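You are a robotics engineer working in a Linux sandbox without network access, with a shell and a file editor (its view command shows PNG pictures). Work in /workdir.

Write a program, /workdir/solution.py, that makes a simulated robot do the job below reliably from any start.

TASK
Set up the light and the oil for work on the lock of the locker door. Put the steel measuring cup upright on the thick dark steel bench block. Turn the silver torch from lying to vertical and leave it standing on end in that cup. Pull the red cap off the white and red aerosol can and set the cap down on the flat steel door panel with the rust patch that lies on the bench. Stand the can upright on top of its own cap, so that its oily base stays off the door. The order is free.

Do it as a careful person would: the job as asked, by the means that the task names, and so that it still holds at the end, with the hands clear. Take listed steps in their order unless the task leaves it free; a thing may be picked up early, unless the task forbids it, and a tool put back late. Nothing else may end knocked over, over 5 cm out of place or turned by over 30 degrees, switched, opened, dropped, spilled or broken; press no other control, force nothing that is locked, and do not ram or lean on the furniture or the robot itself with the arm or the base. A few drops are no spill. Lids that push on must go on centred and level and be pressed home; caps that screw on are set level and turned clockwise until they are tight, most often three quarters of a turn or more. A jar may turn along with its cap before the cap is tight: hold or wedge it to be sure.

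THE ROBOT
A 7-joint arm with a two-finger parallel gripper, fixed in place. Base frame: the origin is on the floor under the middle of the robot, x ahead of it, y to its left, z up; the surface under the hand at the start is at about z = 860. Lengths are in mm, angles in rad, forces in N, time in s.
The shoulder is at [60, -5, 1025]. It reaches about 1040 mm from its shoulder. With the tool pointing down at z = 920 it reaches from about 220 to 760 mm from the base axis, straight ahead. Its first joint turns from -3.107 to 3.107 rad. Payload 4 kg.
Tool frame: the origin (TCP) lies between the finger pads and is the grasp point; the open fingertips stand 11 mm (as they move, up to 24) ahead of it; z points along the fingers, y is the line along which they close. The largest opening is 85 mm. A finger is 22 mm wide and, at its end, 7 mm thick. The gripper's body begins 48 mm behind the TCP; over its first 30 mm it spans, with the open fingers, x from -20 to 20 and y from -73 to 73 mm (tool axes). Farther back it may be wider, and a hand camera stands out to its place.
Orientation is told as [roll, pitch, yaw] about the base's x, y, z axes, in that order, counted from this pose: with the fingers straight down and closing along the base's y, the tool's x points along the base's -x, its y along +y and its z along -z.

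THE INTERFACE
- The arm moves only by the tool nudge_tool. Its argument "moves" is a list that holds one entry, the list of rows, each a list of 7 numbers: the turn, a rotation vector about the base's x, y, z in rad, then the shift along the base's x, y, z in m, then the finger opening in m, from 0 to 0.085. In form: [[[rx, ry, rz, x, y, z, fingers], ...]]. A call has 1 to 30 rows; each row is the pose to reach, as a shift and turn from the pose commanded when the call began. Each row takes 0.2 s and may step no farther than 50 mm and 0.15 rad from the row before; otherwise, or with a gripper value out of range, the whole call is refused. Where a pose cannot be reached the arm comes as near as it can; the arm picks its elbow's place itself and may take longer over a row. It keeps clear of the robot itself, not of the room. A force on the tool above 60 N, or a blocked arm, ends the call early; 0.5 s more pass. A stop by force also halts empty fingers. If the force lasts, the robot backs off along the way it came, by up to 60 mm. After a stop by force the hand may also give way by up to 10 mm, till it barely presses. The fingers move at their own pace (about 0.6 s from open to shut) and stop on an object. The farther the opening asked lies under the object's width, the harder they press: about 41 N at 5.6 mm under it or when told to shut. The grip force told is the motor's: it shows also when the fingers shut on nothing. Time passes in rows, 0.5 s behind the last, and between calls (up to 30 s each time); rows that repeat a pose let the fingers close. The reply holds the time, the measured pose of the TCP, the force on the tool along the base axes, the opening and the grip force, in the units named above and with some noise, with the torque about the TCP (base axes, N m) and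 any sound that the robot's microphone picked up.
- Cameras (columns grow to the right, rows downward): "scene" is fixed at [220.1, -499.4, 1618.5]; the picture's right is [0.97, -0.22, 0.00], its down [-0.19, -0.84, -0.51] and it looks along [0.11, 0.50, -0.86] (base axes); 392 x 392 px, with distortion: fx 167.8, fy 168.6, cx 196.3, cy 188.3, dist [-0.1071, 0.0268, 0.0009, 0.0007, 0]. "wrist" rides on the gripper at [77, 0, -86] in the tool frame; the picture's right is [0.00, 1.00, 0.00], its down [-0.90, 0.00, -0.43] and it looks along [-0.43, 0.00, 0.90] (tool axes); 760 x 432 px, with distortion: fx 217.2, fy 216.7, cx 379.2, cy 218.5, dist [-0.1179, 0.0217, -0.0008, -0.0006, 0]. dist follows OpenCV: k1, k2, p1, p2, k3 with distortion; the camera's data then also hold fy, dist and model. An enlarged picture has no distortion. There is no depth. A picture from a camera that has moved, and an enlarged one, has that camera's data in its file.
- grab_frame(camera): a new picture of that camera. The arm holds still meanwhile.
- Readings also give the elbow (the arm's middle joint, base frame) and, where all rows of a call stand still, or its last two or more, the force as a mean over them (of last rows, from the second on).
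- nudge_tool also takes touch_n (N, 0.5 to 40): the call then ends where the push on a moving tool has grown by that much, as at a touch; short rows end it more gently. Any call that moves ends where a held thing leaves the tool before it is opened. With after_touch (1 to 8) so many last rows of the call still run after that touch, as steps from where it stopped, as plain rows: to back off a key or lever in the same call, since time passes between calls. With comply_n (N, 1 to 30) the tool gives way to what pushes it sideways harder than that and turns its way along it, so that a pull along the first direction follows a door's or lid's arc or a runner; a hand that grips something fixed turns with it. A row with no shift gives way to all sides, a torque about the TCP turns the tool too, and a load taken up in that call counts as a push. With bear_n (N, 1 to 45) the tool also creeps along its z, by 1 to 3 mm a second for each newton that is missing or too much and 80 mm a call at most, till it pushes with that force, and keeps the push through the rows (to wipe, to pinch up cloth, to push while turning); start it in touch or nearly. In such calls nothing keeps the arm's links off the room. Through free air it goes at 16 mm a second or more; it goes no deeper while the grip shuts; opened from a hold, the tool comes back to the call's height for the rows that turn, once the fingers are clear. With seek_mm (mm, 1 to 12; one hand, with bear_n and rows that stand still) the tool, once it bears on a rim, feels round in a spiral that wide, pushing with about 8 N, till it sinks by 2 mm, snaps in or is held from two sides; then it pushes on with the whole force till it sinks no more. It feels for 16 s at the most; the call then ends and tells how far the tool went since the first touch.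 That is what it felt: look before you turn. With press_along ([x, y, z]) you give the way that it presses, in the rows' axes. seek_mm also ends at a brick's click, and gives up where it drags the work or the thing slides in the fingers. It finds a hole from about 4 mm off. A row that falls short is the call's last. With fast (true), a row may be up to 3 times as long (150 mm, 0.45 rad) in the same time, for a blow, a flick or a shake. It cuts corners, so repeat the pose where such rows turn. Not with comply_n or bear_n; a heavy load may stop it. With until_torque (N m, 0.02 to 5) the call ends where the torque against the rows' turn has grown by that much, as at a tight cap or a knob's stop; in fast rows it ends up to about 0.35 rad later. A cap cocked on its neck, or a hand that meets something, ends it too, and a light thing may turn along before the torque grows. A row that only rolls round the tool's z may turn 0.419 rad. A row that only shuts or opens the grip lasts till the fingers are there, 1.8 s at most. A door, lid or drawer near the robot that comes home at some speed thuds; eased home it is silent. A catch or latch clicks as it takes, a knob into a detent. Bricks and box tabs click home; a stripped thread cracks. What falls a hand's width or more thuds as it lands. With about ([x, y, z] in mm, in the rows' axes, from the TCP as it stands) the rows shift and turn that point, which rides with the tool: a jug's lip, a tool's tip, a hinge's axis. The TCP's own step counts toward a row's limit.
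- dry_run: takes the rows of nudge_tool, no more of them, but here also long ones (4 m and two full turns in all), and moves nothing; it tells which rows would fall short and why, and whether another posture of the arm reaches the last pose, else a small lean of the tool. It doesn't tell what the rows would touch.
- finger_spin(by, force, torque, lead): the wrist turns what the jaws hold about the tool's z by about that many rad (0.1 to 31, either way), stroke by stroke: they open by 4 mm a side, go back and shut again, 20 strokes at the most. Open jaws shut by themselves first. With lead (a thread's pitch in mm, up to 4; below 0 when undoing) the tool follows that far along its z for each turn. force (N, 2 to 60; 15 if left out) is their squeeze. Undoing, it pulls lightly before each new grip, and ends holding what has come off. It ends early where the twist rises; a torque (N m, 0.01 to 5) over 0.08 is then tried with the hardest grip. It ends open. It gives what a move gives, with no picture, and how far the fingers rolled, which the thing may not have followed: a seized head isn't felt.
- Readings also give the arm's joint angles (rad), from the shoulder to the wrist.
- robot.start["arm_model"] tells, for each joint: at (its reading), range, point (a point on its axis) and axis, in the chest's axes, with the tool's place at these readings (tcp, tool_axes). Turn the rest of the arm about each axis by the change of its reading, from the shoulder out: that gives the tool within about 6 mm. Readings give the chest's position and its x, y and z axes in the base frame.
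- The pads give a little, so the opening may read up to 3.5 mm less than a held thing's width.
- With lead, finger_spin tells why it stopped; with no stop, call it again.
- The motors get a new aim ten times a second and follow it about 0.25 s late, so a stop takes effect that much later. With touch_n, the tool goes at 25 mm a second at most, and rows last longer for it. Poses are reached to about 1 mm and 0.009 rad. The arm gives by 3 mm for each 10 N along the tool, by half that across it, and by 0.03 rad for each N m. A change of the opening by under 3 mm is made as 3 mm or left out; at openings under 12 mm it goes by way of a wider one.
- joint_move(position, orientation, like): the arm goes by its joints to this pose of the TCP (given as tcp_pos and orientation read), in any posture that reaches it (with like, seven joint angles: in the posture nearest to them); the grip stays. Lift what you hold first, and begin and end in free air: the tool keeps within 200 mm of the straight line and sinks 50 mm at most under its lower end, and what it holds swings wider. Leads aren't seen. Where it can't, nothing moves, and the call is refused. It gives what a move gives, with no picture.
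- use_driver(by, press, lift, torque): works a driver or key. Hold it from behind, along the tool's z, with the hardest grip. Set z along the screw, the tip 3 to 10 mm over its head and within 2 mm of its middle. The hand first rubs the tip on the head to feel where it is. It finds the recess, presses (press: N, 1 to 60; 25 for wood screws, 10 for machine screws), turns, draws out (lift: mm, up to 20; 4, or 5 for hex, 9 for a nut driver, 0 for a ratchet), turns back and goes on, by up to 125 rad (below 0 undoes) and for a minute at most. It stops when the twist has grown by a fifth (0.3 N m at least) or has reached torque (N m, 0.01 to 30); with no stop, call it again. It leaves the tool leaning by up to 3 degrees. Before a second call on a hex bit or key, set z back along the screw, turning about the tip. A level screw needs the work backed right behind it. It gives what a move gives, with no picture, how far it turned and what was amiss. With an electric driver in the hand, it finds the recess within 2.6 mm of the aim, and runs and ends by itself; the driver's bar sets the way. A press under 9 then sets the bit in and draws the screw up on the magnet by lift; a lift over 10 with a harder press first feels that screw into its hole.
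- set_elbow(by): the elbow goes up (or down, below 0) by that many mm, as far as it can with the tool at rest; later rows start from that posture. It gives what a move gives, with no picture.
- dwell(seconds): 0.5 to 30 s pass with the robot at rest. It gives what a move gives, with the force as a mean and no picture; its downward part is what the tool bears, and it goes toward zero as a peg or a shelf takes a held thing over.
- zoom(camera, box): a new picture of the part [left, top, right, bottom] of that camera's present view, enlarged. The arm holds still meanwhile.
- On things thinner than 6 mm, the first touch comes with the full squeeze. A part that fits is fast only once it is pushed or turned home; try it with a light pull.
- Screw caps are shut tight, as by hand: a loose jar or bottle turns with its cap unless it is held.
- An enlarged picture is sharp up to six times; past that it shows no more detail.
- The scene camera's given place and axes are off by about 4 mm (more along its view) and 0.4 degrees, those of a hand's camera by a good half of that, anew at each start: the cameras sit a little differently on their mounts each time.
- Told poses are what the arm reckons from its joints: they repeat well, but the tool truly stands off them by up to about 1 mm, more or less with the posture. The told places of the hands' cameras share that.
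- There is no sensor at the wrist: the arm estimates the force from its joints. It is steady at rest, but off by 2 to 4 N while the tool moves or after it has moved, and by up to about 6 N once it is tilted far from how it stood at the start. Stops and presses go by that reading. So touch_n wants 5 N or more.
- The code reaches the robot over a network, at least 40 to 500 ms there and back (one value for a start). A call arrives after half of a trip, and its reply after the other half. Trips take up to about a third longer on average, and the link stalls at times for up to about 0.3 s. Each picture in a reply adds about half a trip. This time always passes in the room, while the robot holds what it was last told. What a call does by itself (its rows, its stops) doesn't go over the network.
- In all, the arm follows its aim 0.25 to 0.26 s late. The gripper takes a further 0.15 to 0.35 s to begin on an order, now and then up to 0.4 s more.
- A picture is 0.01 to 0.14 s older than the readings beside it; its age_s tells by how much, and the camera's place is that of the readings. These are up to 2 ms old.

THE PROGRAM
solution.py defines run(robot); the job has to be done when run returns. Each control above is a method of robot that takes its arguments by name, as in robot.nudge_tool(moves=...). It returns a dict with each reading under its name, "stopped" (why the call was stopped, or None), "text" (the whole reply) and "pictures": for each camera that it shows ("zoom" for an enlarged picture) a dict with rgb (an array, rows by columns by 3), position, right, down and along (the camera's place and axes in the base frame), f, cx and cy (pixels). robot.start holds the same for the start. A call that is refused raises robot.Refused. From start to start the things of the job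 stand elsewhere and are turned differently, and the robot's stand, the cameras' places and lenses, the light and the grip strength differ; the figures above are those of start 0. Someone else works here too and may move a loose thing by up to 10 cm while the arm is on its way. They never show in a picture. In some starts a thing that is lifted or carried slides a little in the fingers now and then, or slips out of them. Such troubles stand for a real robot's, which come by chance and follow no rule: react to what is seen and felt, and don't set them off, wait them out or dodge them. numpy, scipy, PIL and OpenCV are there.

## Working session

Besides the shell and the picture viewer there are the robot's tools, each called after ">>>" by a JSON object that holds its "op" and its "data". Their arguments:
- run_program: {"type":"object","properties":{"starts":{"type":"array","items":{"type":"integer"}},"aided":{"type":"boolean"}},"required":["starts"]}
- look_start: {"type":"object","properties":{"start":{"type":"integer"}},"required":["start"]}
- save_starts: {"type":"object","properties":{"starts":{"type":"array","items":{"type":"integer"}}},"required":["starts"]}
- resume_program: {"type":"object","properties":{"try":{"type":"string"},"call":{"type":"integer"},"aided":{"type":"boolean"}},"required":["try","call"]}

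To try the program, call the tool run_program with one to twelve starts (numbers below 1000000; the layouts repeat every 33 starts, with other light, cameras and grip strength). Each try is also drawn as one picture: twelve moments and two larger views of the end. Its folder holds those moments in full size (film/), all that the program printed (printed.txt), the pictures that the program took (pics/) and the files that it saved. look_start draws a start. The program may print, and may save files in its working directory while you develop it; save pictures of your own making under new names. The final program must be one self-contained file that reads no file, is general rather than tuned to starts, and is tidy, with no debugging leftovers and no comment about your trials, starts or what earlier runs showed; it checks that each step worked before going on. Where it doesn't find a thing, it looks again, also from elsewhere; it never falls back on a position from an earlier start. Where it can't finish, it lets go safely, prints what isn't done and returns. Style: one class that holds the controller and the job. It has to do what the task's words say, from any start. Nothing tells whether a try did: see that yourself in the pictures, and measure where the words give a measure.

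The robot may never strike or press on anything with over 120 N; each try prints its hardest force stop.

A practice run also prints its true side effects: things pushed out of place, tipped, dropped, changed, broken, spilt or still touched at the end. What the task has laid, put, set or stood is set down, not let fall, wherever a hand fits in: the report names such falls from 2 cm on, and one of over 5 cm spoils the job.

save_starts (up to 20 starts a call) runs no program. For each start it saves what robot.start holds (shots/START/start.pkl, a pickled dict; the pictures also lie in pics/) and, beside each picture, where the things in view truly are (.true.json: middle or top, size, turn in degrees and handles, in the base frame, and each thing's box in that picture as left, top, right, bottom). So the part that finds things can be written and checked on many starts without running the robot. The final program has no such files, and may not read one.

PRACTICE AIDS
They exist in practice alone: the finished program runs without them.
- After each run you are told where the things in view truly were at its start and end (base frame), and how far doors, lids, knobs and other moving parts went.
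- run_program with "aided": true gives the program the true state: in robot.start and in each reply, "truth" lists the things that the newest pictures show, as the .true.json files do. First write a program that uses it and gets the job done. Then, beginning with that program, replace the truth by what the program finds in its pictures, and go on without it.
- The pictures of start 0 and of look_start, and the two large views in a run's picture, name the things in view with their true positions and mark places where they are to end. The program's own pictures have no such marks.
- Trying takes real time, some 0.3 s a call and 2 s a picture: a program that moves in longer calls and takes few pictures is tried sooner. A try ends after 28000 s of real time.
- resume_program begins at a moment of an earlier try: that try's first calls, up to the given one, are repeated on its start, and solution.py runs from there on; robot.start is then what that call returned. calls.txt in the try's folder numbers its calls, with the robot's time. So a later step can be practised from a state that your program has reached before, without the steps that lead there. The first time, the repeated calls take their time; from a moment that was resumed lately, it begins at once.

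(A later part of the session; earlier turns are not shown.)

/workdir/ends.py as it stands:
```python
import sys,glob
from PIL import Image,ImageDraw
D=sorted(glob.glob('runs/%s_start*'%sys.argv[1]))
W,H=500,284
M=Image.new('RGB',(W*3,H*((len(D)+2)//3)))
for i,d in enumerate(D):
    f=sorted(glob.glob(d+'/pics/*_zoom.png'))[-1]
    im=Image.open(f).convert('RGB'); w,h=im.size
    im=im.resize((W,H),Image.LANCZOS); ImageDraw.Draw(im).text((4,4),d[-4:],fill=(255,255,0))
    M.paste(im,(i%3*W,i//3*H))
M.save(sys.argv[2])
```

```bash
cd /workdir && cmp solution.py core_054.py && echo same && python3 -m py_compile solution.py && wc -l solution.py && grep -nE "open\(|pickle|truth|imwrite|np\.save|np\.load|TODO|DEBUG" solution.py; grep -nE "^class |^def |^import |^from " solution.py; python3 ends.py 054 /tmp/x.png
```

```text
same
1296 solution.py
5:import cv2
6:import numpy as np
7:from scipy.ndimage import gaussian_filter1d
8:from scipy.spatial.transform import Rotation
32:def shift(x=0.0, y=0.0, z=0.0):
38:def turn(axes, *angles):
51:def facing(heading, tilt=0.0):
56:def apply(pose, points):
60:def twisted(twist):
65:def around(count):
69:def azimuth(point):
73:def gap(a, b):
79:def between(a, b, step, angle):
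89:def level(pose):
94:def joints_of(poses):
108:def cramp(joints):
114:def pose_of(joints):
121:def lathe(*profile):
126:def box(xs, ys, zs):
179:def upright(pose):
183:def leaning(name, pose):
187:def tipped(name, pose):
191:def middle_of(name, pose):
195:def lowest(name, pose):
199:def apart(name, a, b):
205:def hand_spheres(opening):
219:def distance_to(name, pose, points):
236:def hidden(eye, points, spheres, things):
250:def options(pairs):
263:def slopes_of(colour, brightness):
267:def make_view(picture, spheres, mount):
282:def project(view, points):
290:def sample(image, pixels):
295:def visible(view, points, things):
302:def outline(view, name, things):
326:def edges(view, name, points, normals):
350:def leverage(frame, points, pull):
355:def agreement(clear, moves, width):
363:def settle(effect, clear, search, width=1.5):
380:def fit(views, name, things, spread, frame=None):
401:def calibrate(views, things):
427:def own_colour(name, tint):
432:def banded(views, things):
443:def on_slab_edge(view, points, things):
454:def sharpness(clear):
460:def handle_shown(view, things):
469:def evidence(views, name, things):
489:def can_stayed(before, after, can, lift):
500:def candidates(views, name, pose, reach, count=16):
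545:class Job:
1295:def run(robot):
```

View /tmp/x.png

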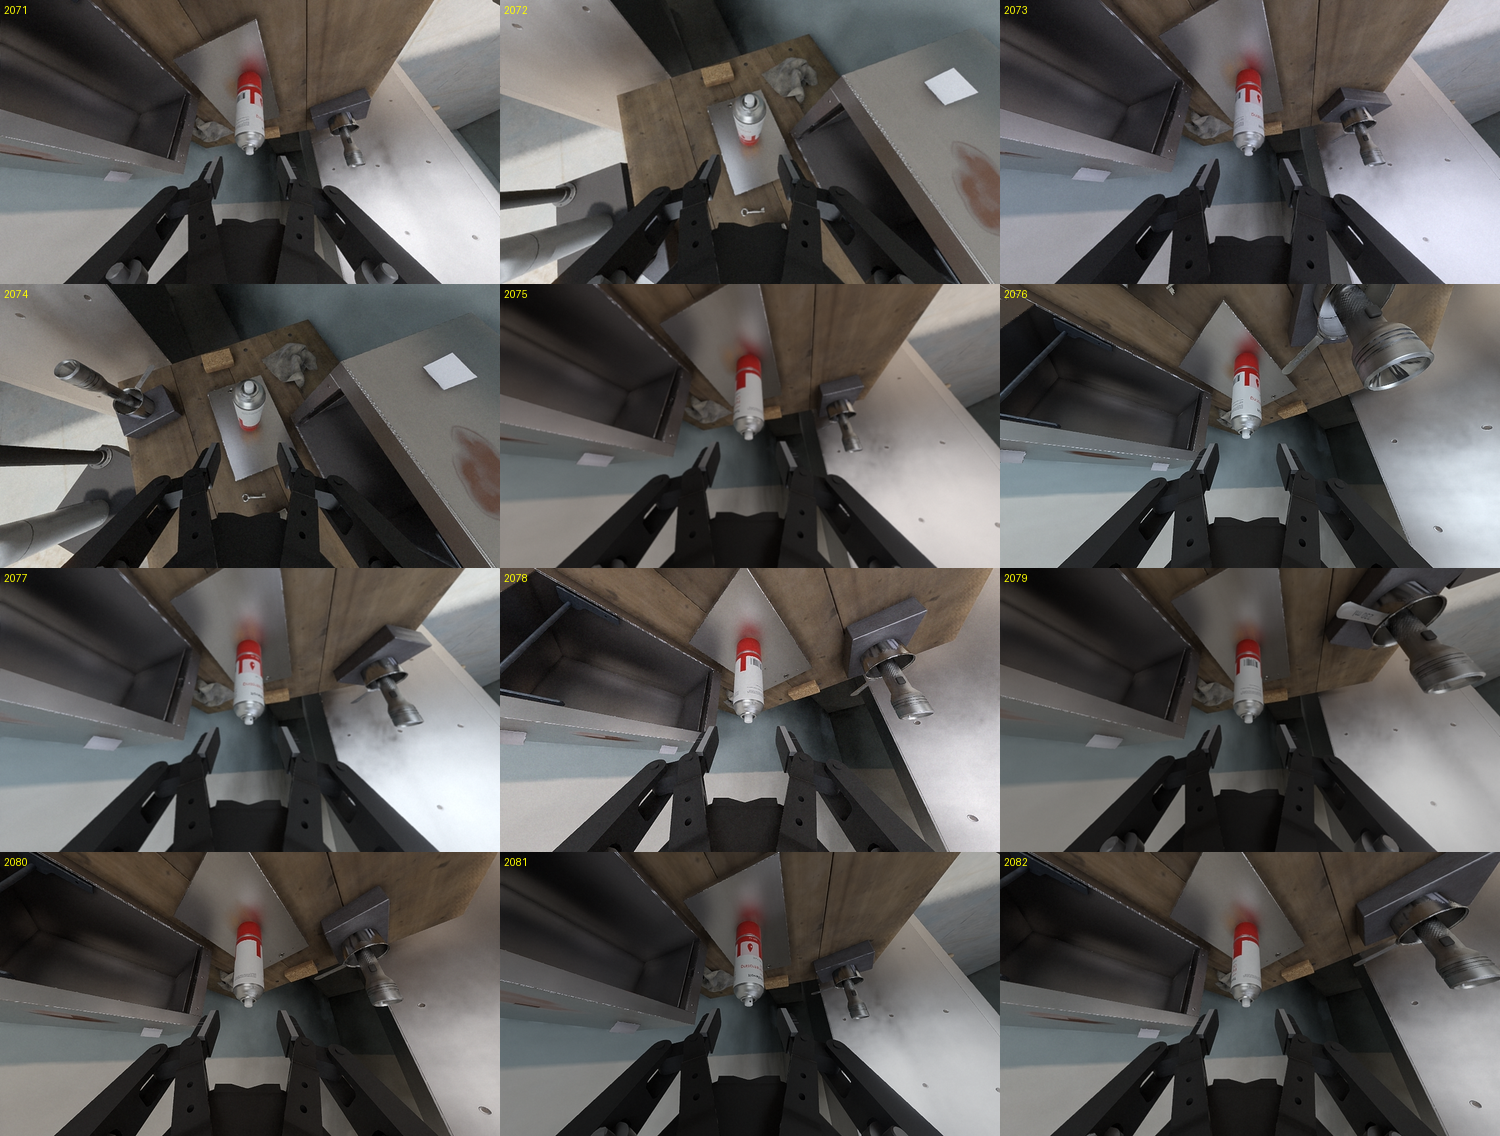

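```bash
cd /workdir && sed -n 1,30p solution.py && sed -n 1180,1296p solution.py
```

```text
"""Sets up the torch and the oil can for work on the locker door.

Lengths are in mm and angles in rad. A pose is a 4 x 4 matrix in the base frame.
"""
import cv2
import numpy as np
from scipy.ndimage import gaussian_filter1d
from scipy.spatial.transform import Rotation

BENCH = 860.0
SHOULDER = np.array([60.0, 0.0, 1025.0])
UPPER_ARM, FOREARM, HAND = 420.8, 314.4, 309.5
JOINT_LOW = np.array([-2.9, -0.6, 0.17, -2.6, 0.25, -2.85])    # without the elbow's swivel
JOINT_HIGH = np.array([2.9, 2.0, 2.45, 2.6, 2.0, 2.85])
MAST = np.array([-60.0, 0.0])   # the elbow swivels aside where it comes near the robot's own mast
REACH = 900.0       # how far from the shoulder a thing on the bench can be taken
OPEN = 85.0
TOUCH = 6.0
HIGH = BENCH + 370  # height of the TCP for overviews
CLUTTER = 40.0      # height that small things on the bench may have
TO_CABINET = 315.0  # free room from the middle of the door panel to the cabinet on its left
TO_LOCKER = 140.0   # and to the locker box behind it
TO_LANE = 215.0     # and from there to the lane: the clear strip between the tools and the bench's edge
NEAR = 250.0        # how far before its support a thing leaves the lane
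SURE = 0.36         # the evidence from which a thing counts as found
FAINT = 0.12        # and that which will do where it is known to be
PATIENCE = 10       # mishaps after which a thing is given up


# -------------------------------------------------------------------- poses
        """Sets the held thing down at its home, or else where it was taken from."""
        grip, goal = self.plan(name, *self.homes_of(name)) or (np.linalg.inv(self.in_hand), self.taken)
        self.travel(shift(z=LIFT[name]) @ goal @ grip)
        self.straight(shift(z=-15) @ goal @ grip, step=3, touch_n=TOUCH)
        self.release(goal)

    def release(self, pose):
        """Lets the held thing come to rest at a pose, draws the hand back and looks."""
        name, self.held = self.held, None
        self.things[name] = pose
        self.fingers(self.gape)
        self.straight(self.tool @ shift(z=-100), step=12)
        self.look()

    def check(self, name):
        """Sees whether a thing that was set down stands in its place, from elsewhere if need be."""
        below = SUPPORT[name]
        self.placed.discard(name)
        if self.spot(name) == np.inf:
            self.go_round(name)
            if self.spot(name) == np.inf:
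                self.search(name)
        if self.in_sight(below, self.tool) > 0.25:
            self.spot(below, FAINT)
        self.placed.add(name)
        self.checked.add(name)
        if not self.done(name):
            self.placed.discard(name)
            raise RuntimeError(f"the {name} is not in its place")

    def go_round(self, name):
        """Looks at a thing aslant, from another side."""
        middle = middle_of(name, self.things[name])
        poses = np.array([shift(*middle) @ facing(a, 0.7) @ turn("Z", spin) @ shift(z=-190)
                          for a in around(16) for spin in (0, np.pi)])
        swing = np.abs(joints_of(poses) - joints_of(self.tool)).sum(-1)
        self.go_to_see(name, poses, 0.3 * swing + 5 * (swing < 0.8))

    # ---------------------------------------------------------------- the job

    def done(self, name):
        """Whether a thing was set down in its place and, as last seen, still stands there."""
        if name in SLABS:
            return name in self.things
        if name not in self.placed:
            return False
        offset = (np.linalg.inv(self.things[SUPPORT[name]] @ shift(z=SEAT[name])) @ self.things[name])[:3, 3]
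        return upright(self.things[name]) and all(np.abs(offset) < (*PLAY[name], 4))

    def recover(self, name):
        """Draws the empty hand back after a mishap; the thing then has to be searched for."""
        if not self.held:
            self.lost.add(name)
            self.fingers(max(self.gape, self.reply["width"]))
            if self.tool[2, 3] < HIGH - 40:
                self.straight(shift(z=30) @ self.tool @ shift(z=-70))
            elif self.swivelled():
                self.unwind(self.perch(azimuth(self.homes[name][:3, 3]), 450, 0))

    def move(self, name):
        """Takes a thing, unless it is held already, and sets it in its place."""
        if not self.held:
            self.take(name)
        self.put(name)

    def inspect(self, name):
        """Sees whether a thing still stands in its place after the work on others."""
        self.go_round(name)
        self.check(name)

    def let_go(self):
        """Lowers what is still in the fingers until it rests, and leaves it there."""
        if self.held:
            drop = lowest(self.held, self.things[self.held]) - BENCH + 10
            self.straight(shift(z=-drop) @ self.tool, step=4, touch_n=TOUCH)
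            self.release(self.things[self.held])

    def attempt(self, step, *names):
        """Runs a step and tells whether it went through."""
        try:
            step(*names)
        except (RuntimeError, self.robot.Refused) as error:
            print(f"{step.__name__}: {error}")
            return False
        return True

    def run(self):
        """Moves whatever is not in its place yet, until all is done or keeps going wrong."""
        for _ in range(3):
            if len(self.things) < len(SHAPES):
                self.attempt(self.survey)
        self.homes = dict(self.things)
        if "door" in self.things:
            self.homes["cap"] = self.things["door"] @ shift(z=SEAT["cap"])
        mishaps = dict.fromkeys(SUPPORT, 0)
        for _ in range(6 * PATIENCE):
            names = [name for name in SUPPORT if name in self.things and mishaps[name] < PATIENCE]
            due = [name for name in names if self.done(SUPPORT[name]) and not self.done(name)]
            bearing = {below for name, below in SUPPORT.items() if self.done(name)}
            stale = [name for name in names if self.done(name) and name not in self.checked | bearing]
            if self.held and mishaps[self.held] < PATIENCE + 3:
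                name, step = self.held, self.move if self.held in due else self.put_back
            elif not self.held and (due or stale):
                name, step = (due[0], self.move) if due else (stale[0], self.inspect)
            else:
                break
            if not self.attempt(step, name):
                mishaps[name] += 3 if name in self.lost else 1
                self.attempt(self.recover, name)
        self.attempt(self.let_go)
        for name, below in SUPPORT.items():
            if not self.done(name):
                print(f"Not done: the {name} does not stand on the {below}.")


def run(robot):
    Job(robot).run()
```

```bash
cd /workdir && cat ends.py | head -20; ls -d */*054* *054* 2>/dev/null; for d in $(find . -type d -path '*054*' -name '*2072*'); do echo $d; ls $d $d/film; done; for f in $(find . -name printed.txt -path '*054*' | sort); do echo "== $f"; cat $f; done | head -80
```

```text
import sys,glob
from PIL import Image,ImageDraw
D=sorted(glob.glob('runs/%s_start*'%sys.argv[1]))
W,H=500,284
M=Image.new('RGB',(W*3,H*((len(D)+2)//3)))
for i,d in enumerate(D):
    f=sorted(glob.glob(d+'/pics/*_zoom.png'))[-1]
    im=Image.open(f).convert('RGB'); w,h=im.size
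    im=im.resize((W,H),Image.LANCZOS); ImageDraw.Draw(im).text((4,4),d[-4:],fill=(255,255,0))
    M.paste(im,(i%3*W,i//3*H))
M.save(sys.argv[2])
core_054.py
runs/051_start2054
runs/054_start2071
runs/054_start2072
runs/054_start2073
runs/054_start2074
runs/054_start2075
runs/054_start2076
runs/054_start2077
runs/054_start2078
runs/054_start2079
runs/054_start2080
runs/054_start2081
runs/054_start2082
./runs/054_start2072
./runs/054_start2072:
calls.txt
film
film.png
pics
printed.txt
solution.py

./runs/054_start2072/film:
00_0s.png
01_22s.png
02_51s.png
03_63s.png
04_75s.png
05_90s.png
06_110s.png
07_127s.png
08_143s.png
09_165s.png
10_187s.png
11_211s.png
== ./runs/051_start2054/printed.txt
move: the can has left the fingers
move: the can has left the fingers
move: the can has left the fingers
move: the can needs a new grip
move: the can has left the fingers
move: the fingers cannot get round the cup
move: the fingers cannot get round the cup
move: the fingers cannot get round the cup
move: the fingers cannot get round the cup
move: the fingers cannot get round the cup
move: the fingers cannot get round the cup
Not done: the cup does not stand on the block.
Not done: the torch does not stand on the cup.
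== ./runs/054_start2071/printed.txt
move: the can has left the fingers
== ./runs/054_start2072/printed.txt
== ./runs/054_start2073/printed.txt
== ./runs/054_start2074/printed.txt
== ./runs/054_start2075/printed.txt
== ./runs/054_start2076/printed.txt
== ./runs/054_start2077/printed.txt
== ./runs/054_start2078/printed.txt
== ./runs/054_start2079/printed.txt
move: the cap has left the fingers
== ./runs/054_start2080/printed.txt
== ./runs/054_start2081/printed.txt
move: the torch needs a new grip
move: the torch has left the fingers
== ./runs/054_start2082/printed.txt
move: the torch has left the fingers
```

View /workdir/runs/054_start2072/film.png

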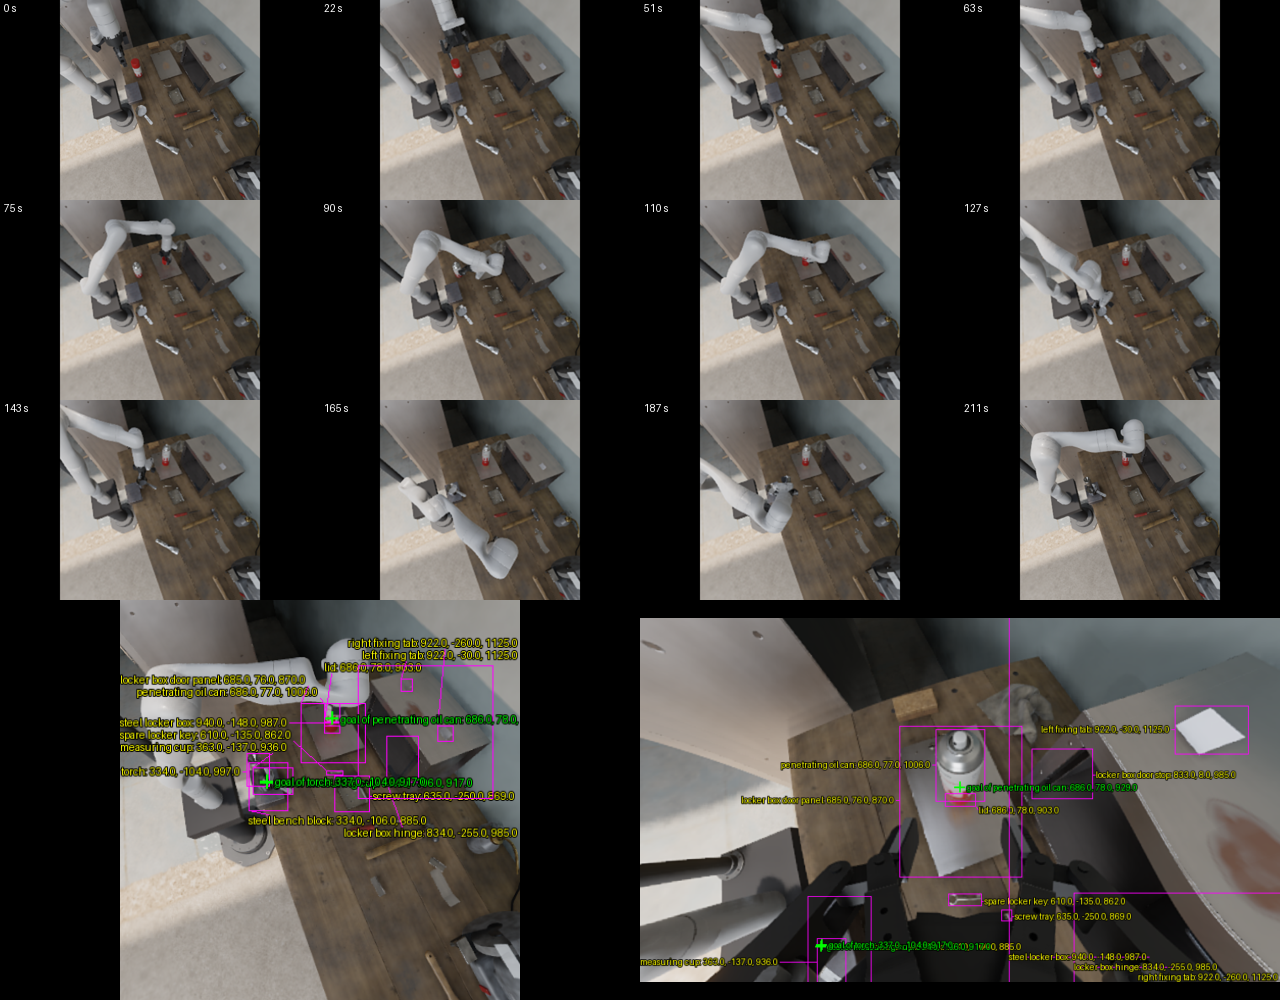

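```bash
cd /workdir && cmp solution.py runs/054_start2072/solution.py && echo "final file is the tested one"
```

```text
final file is the tested one
```

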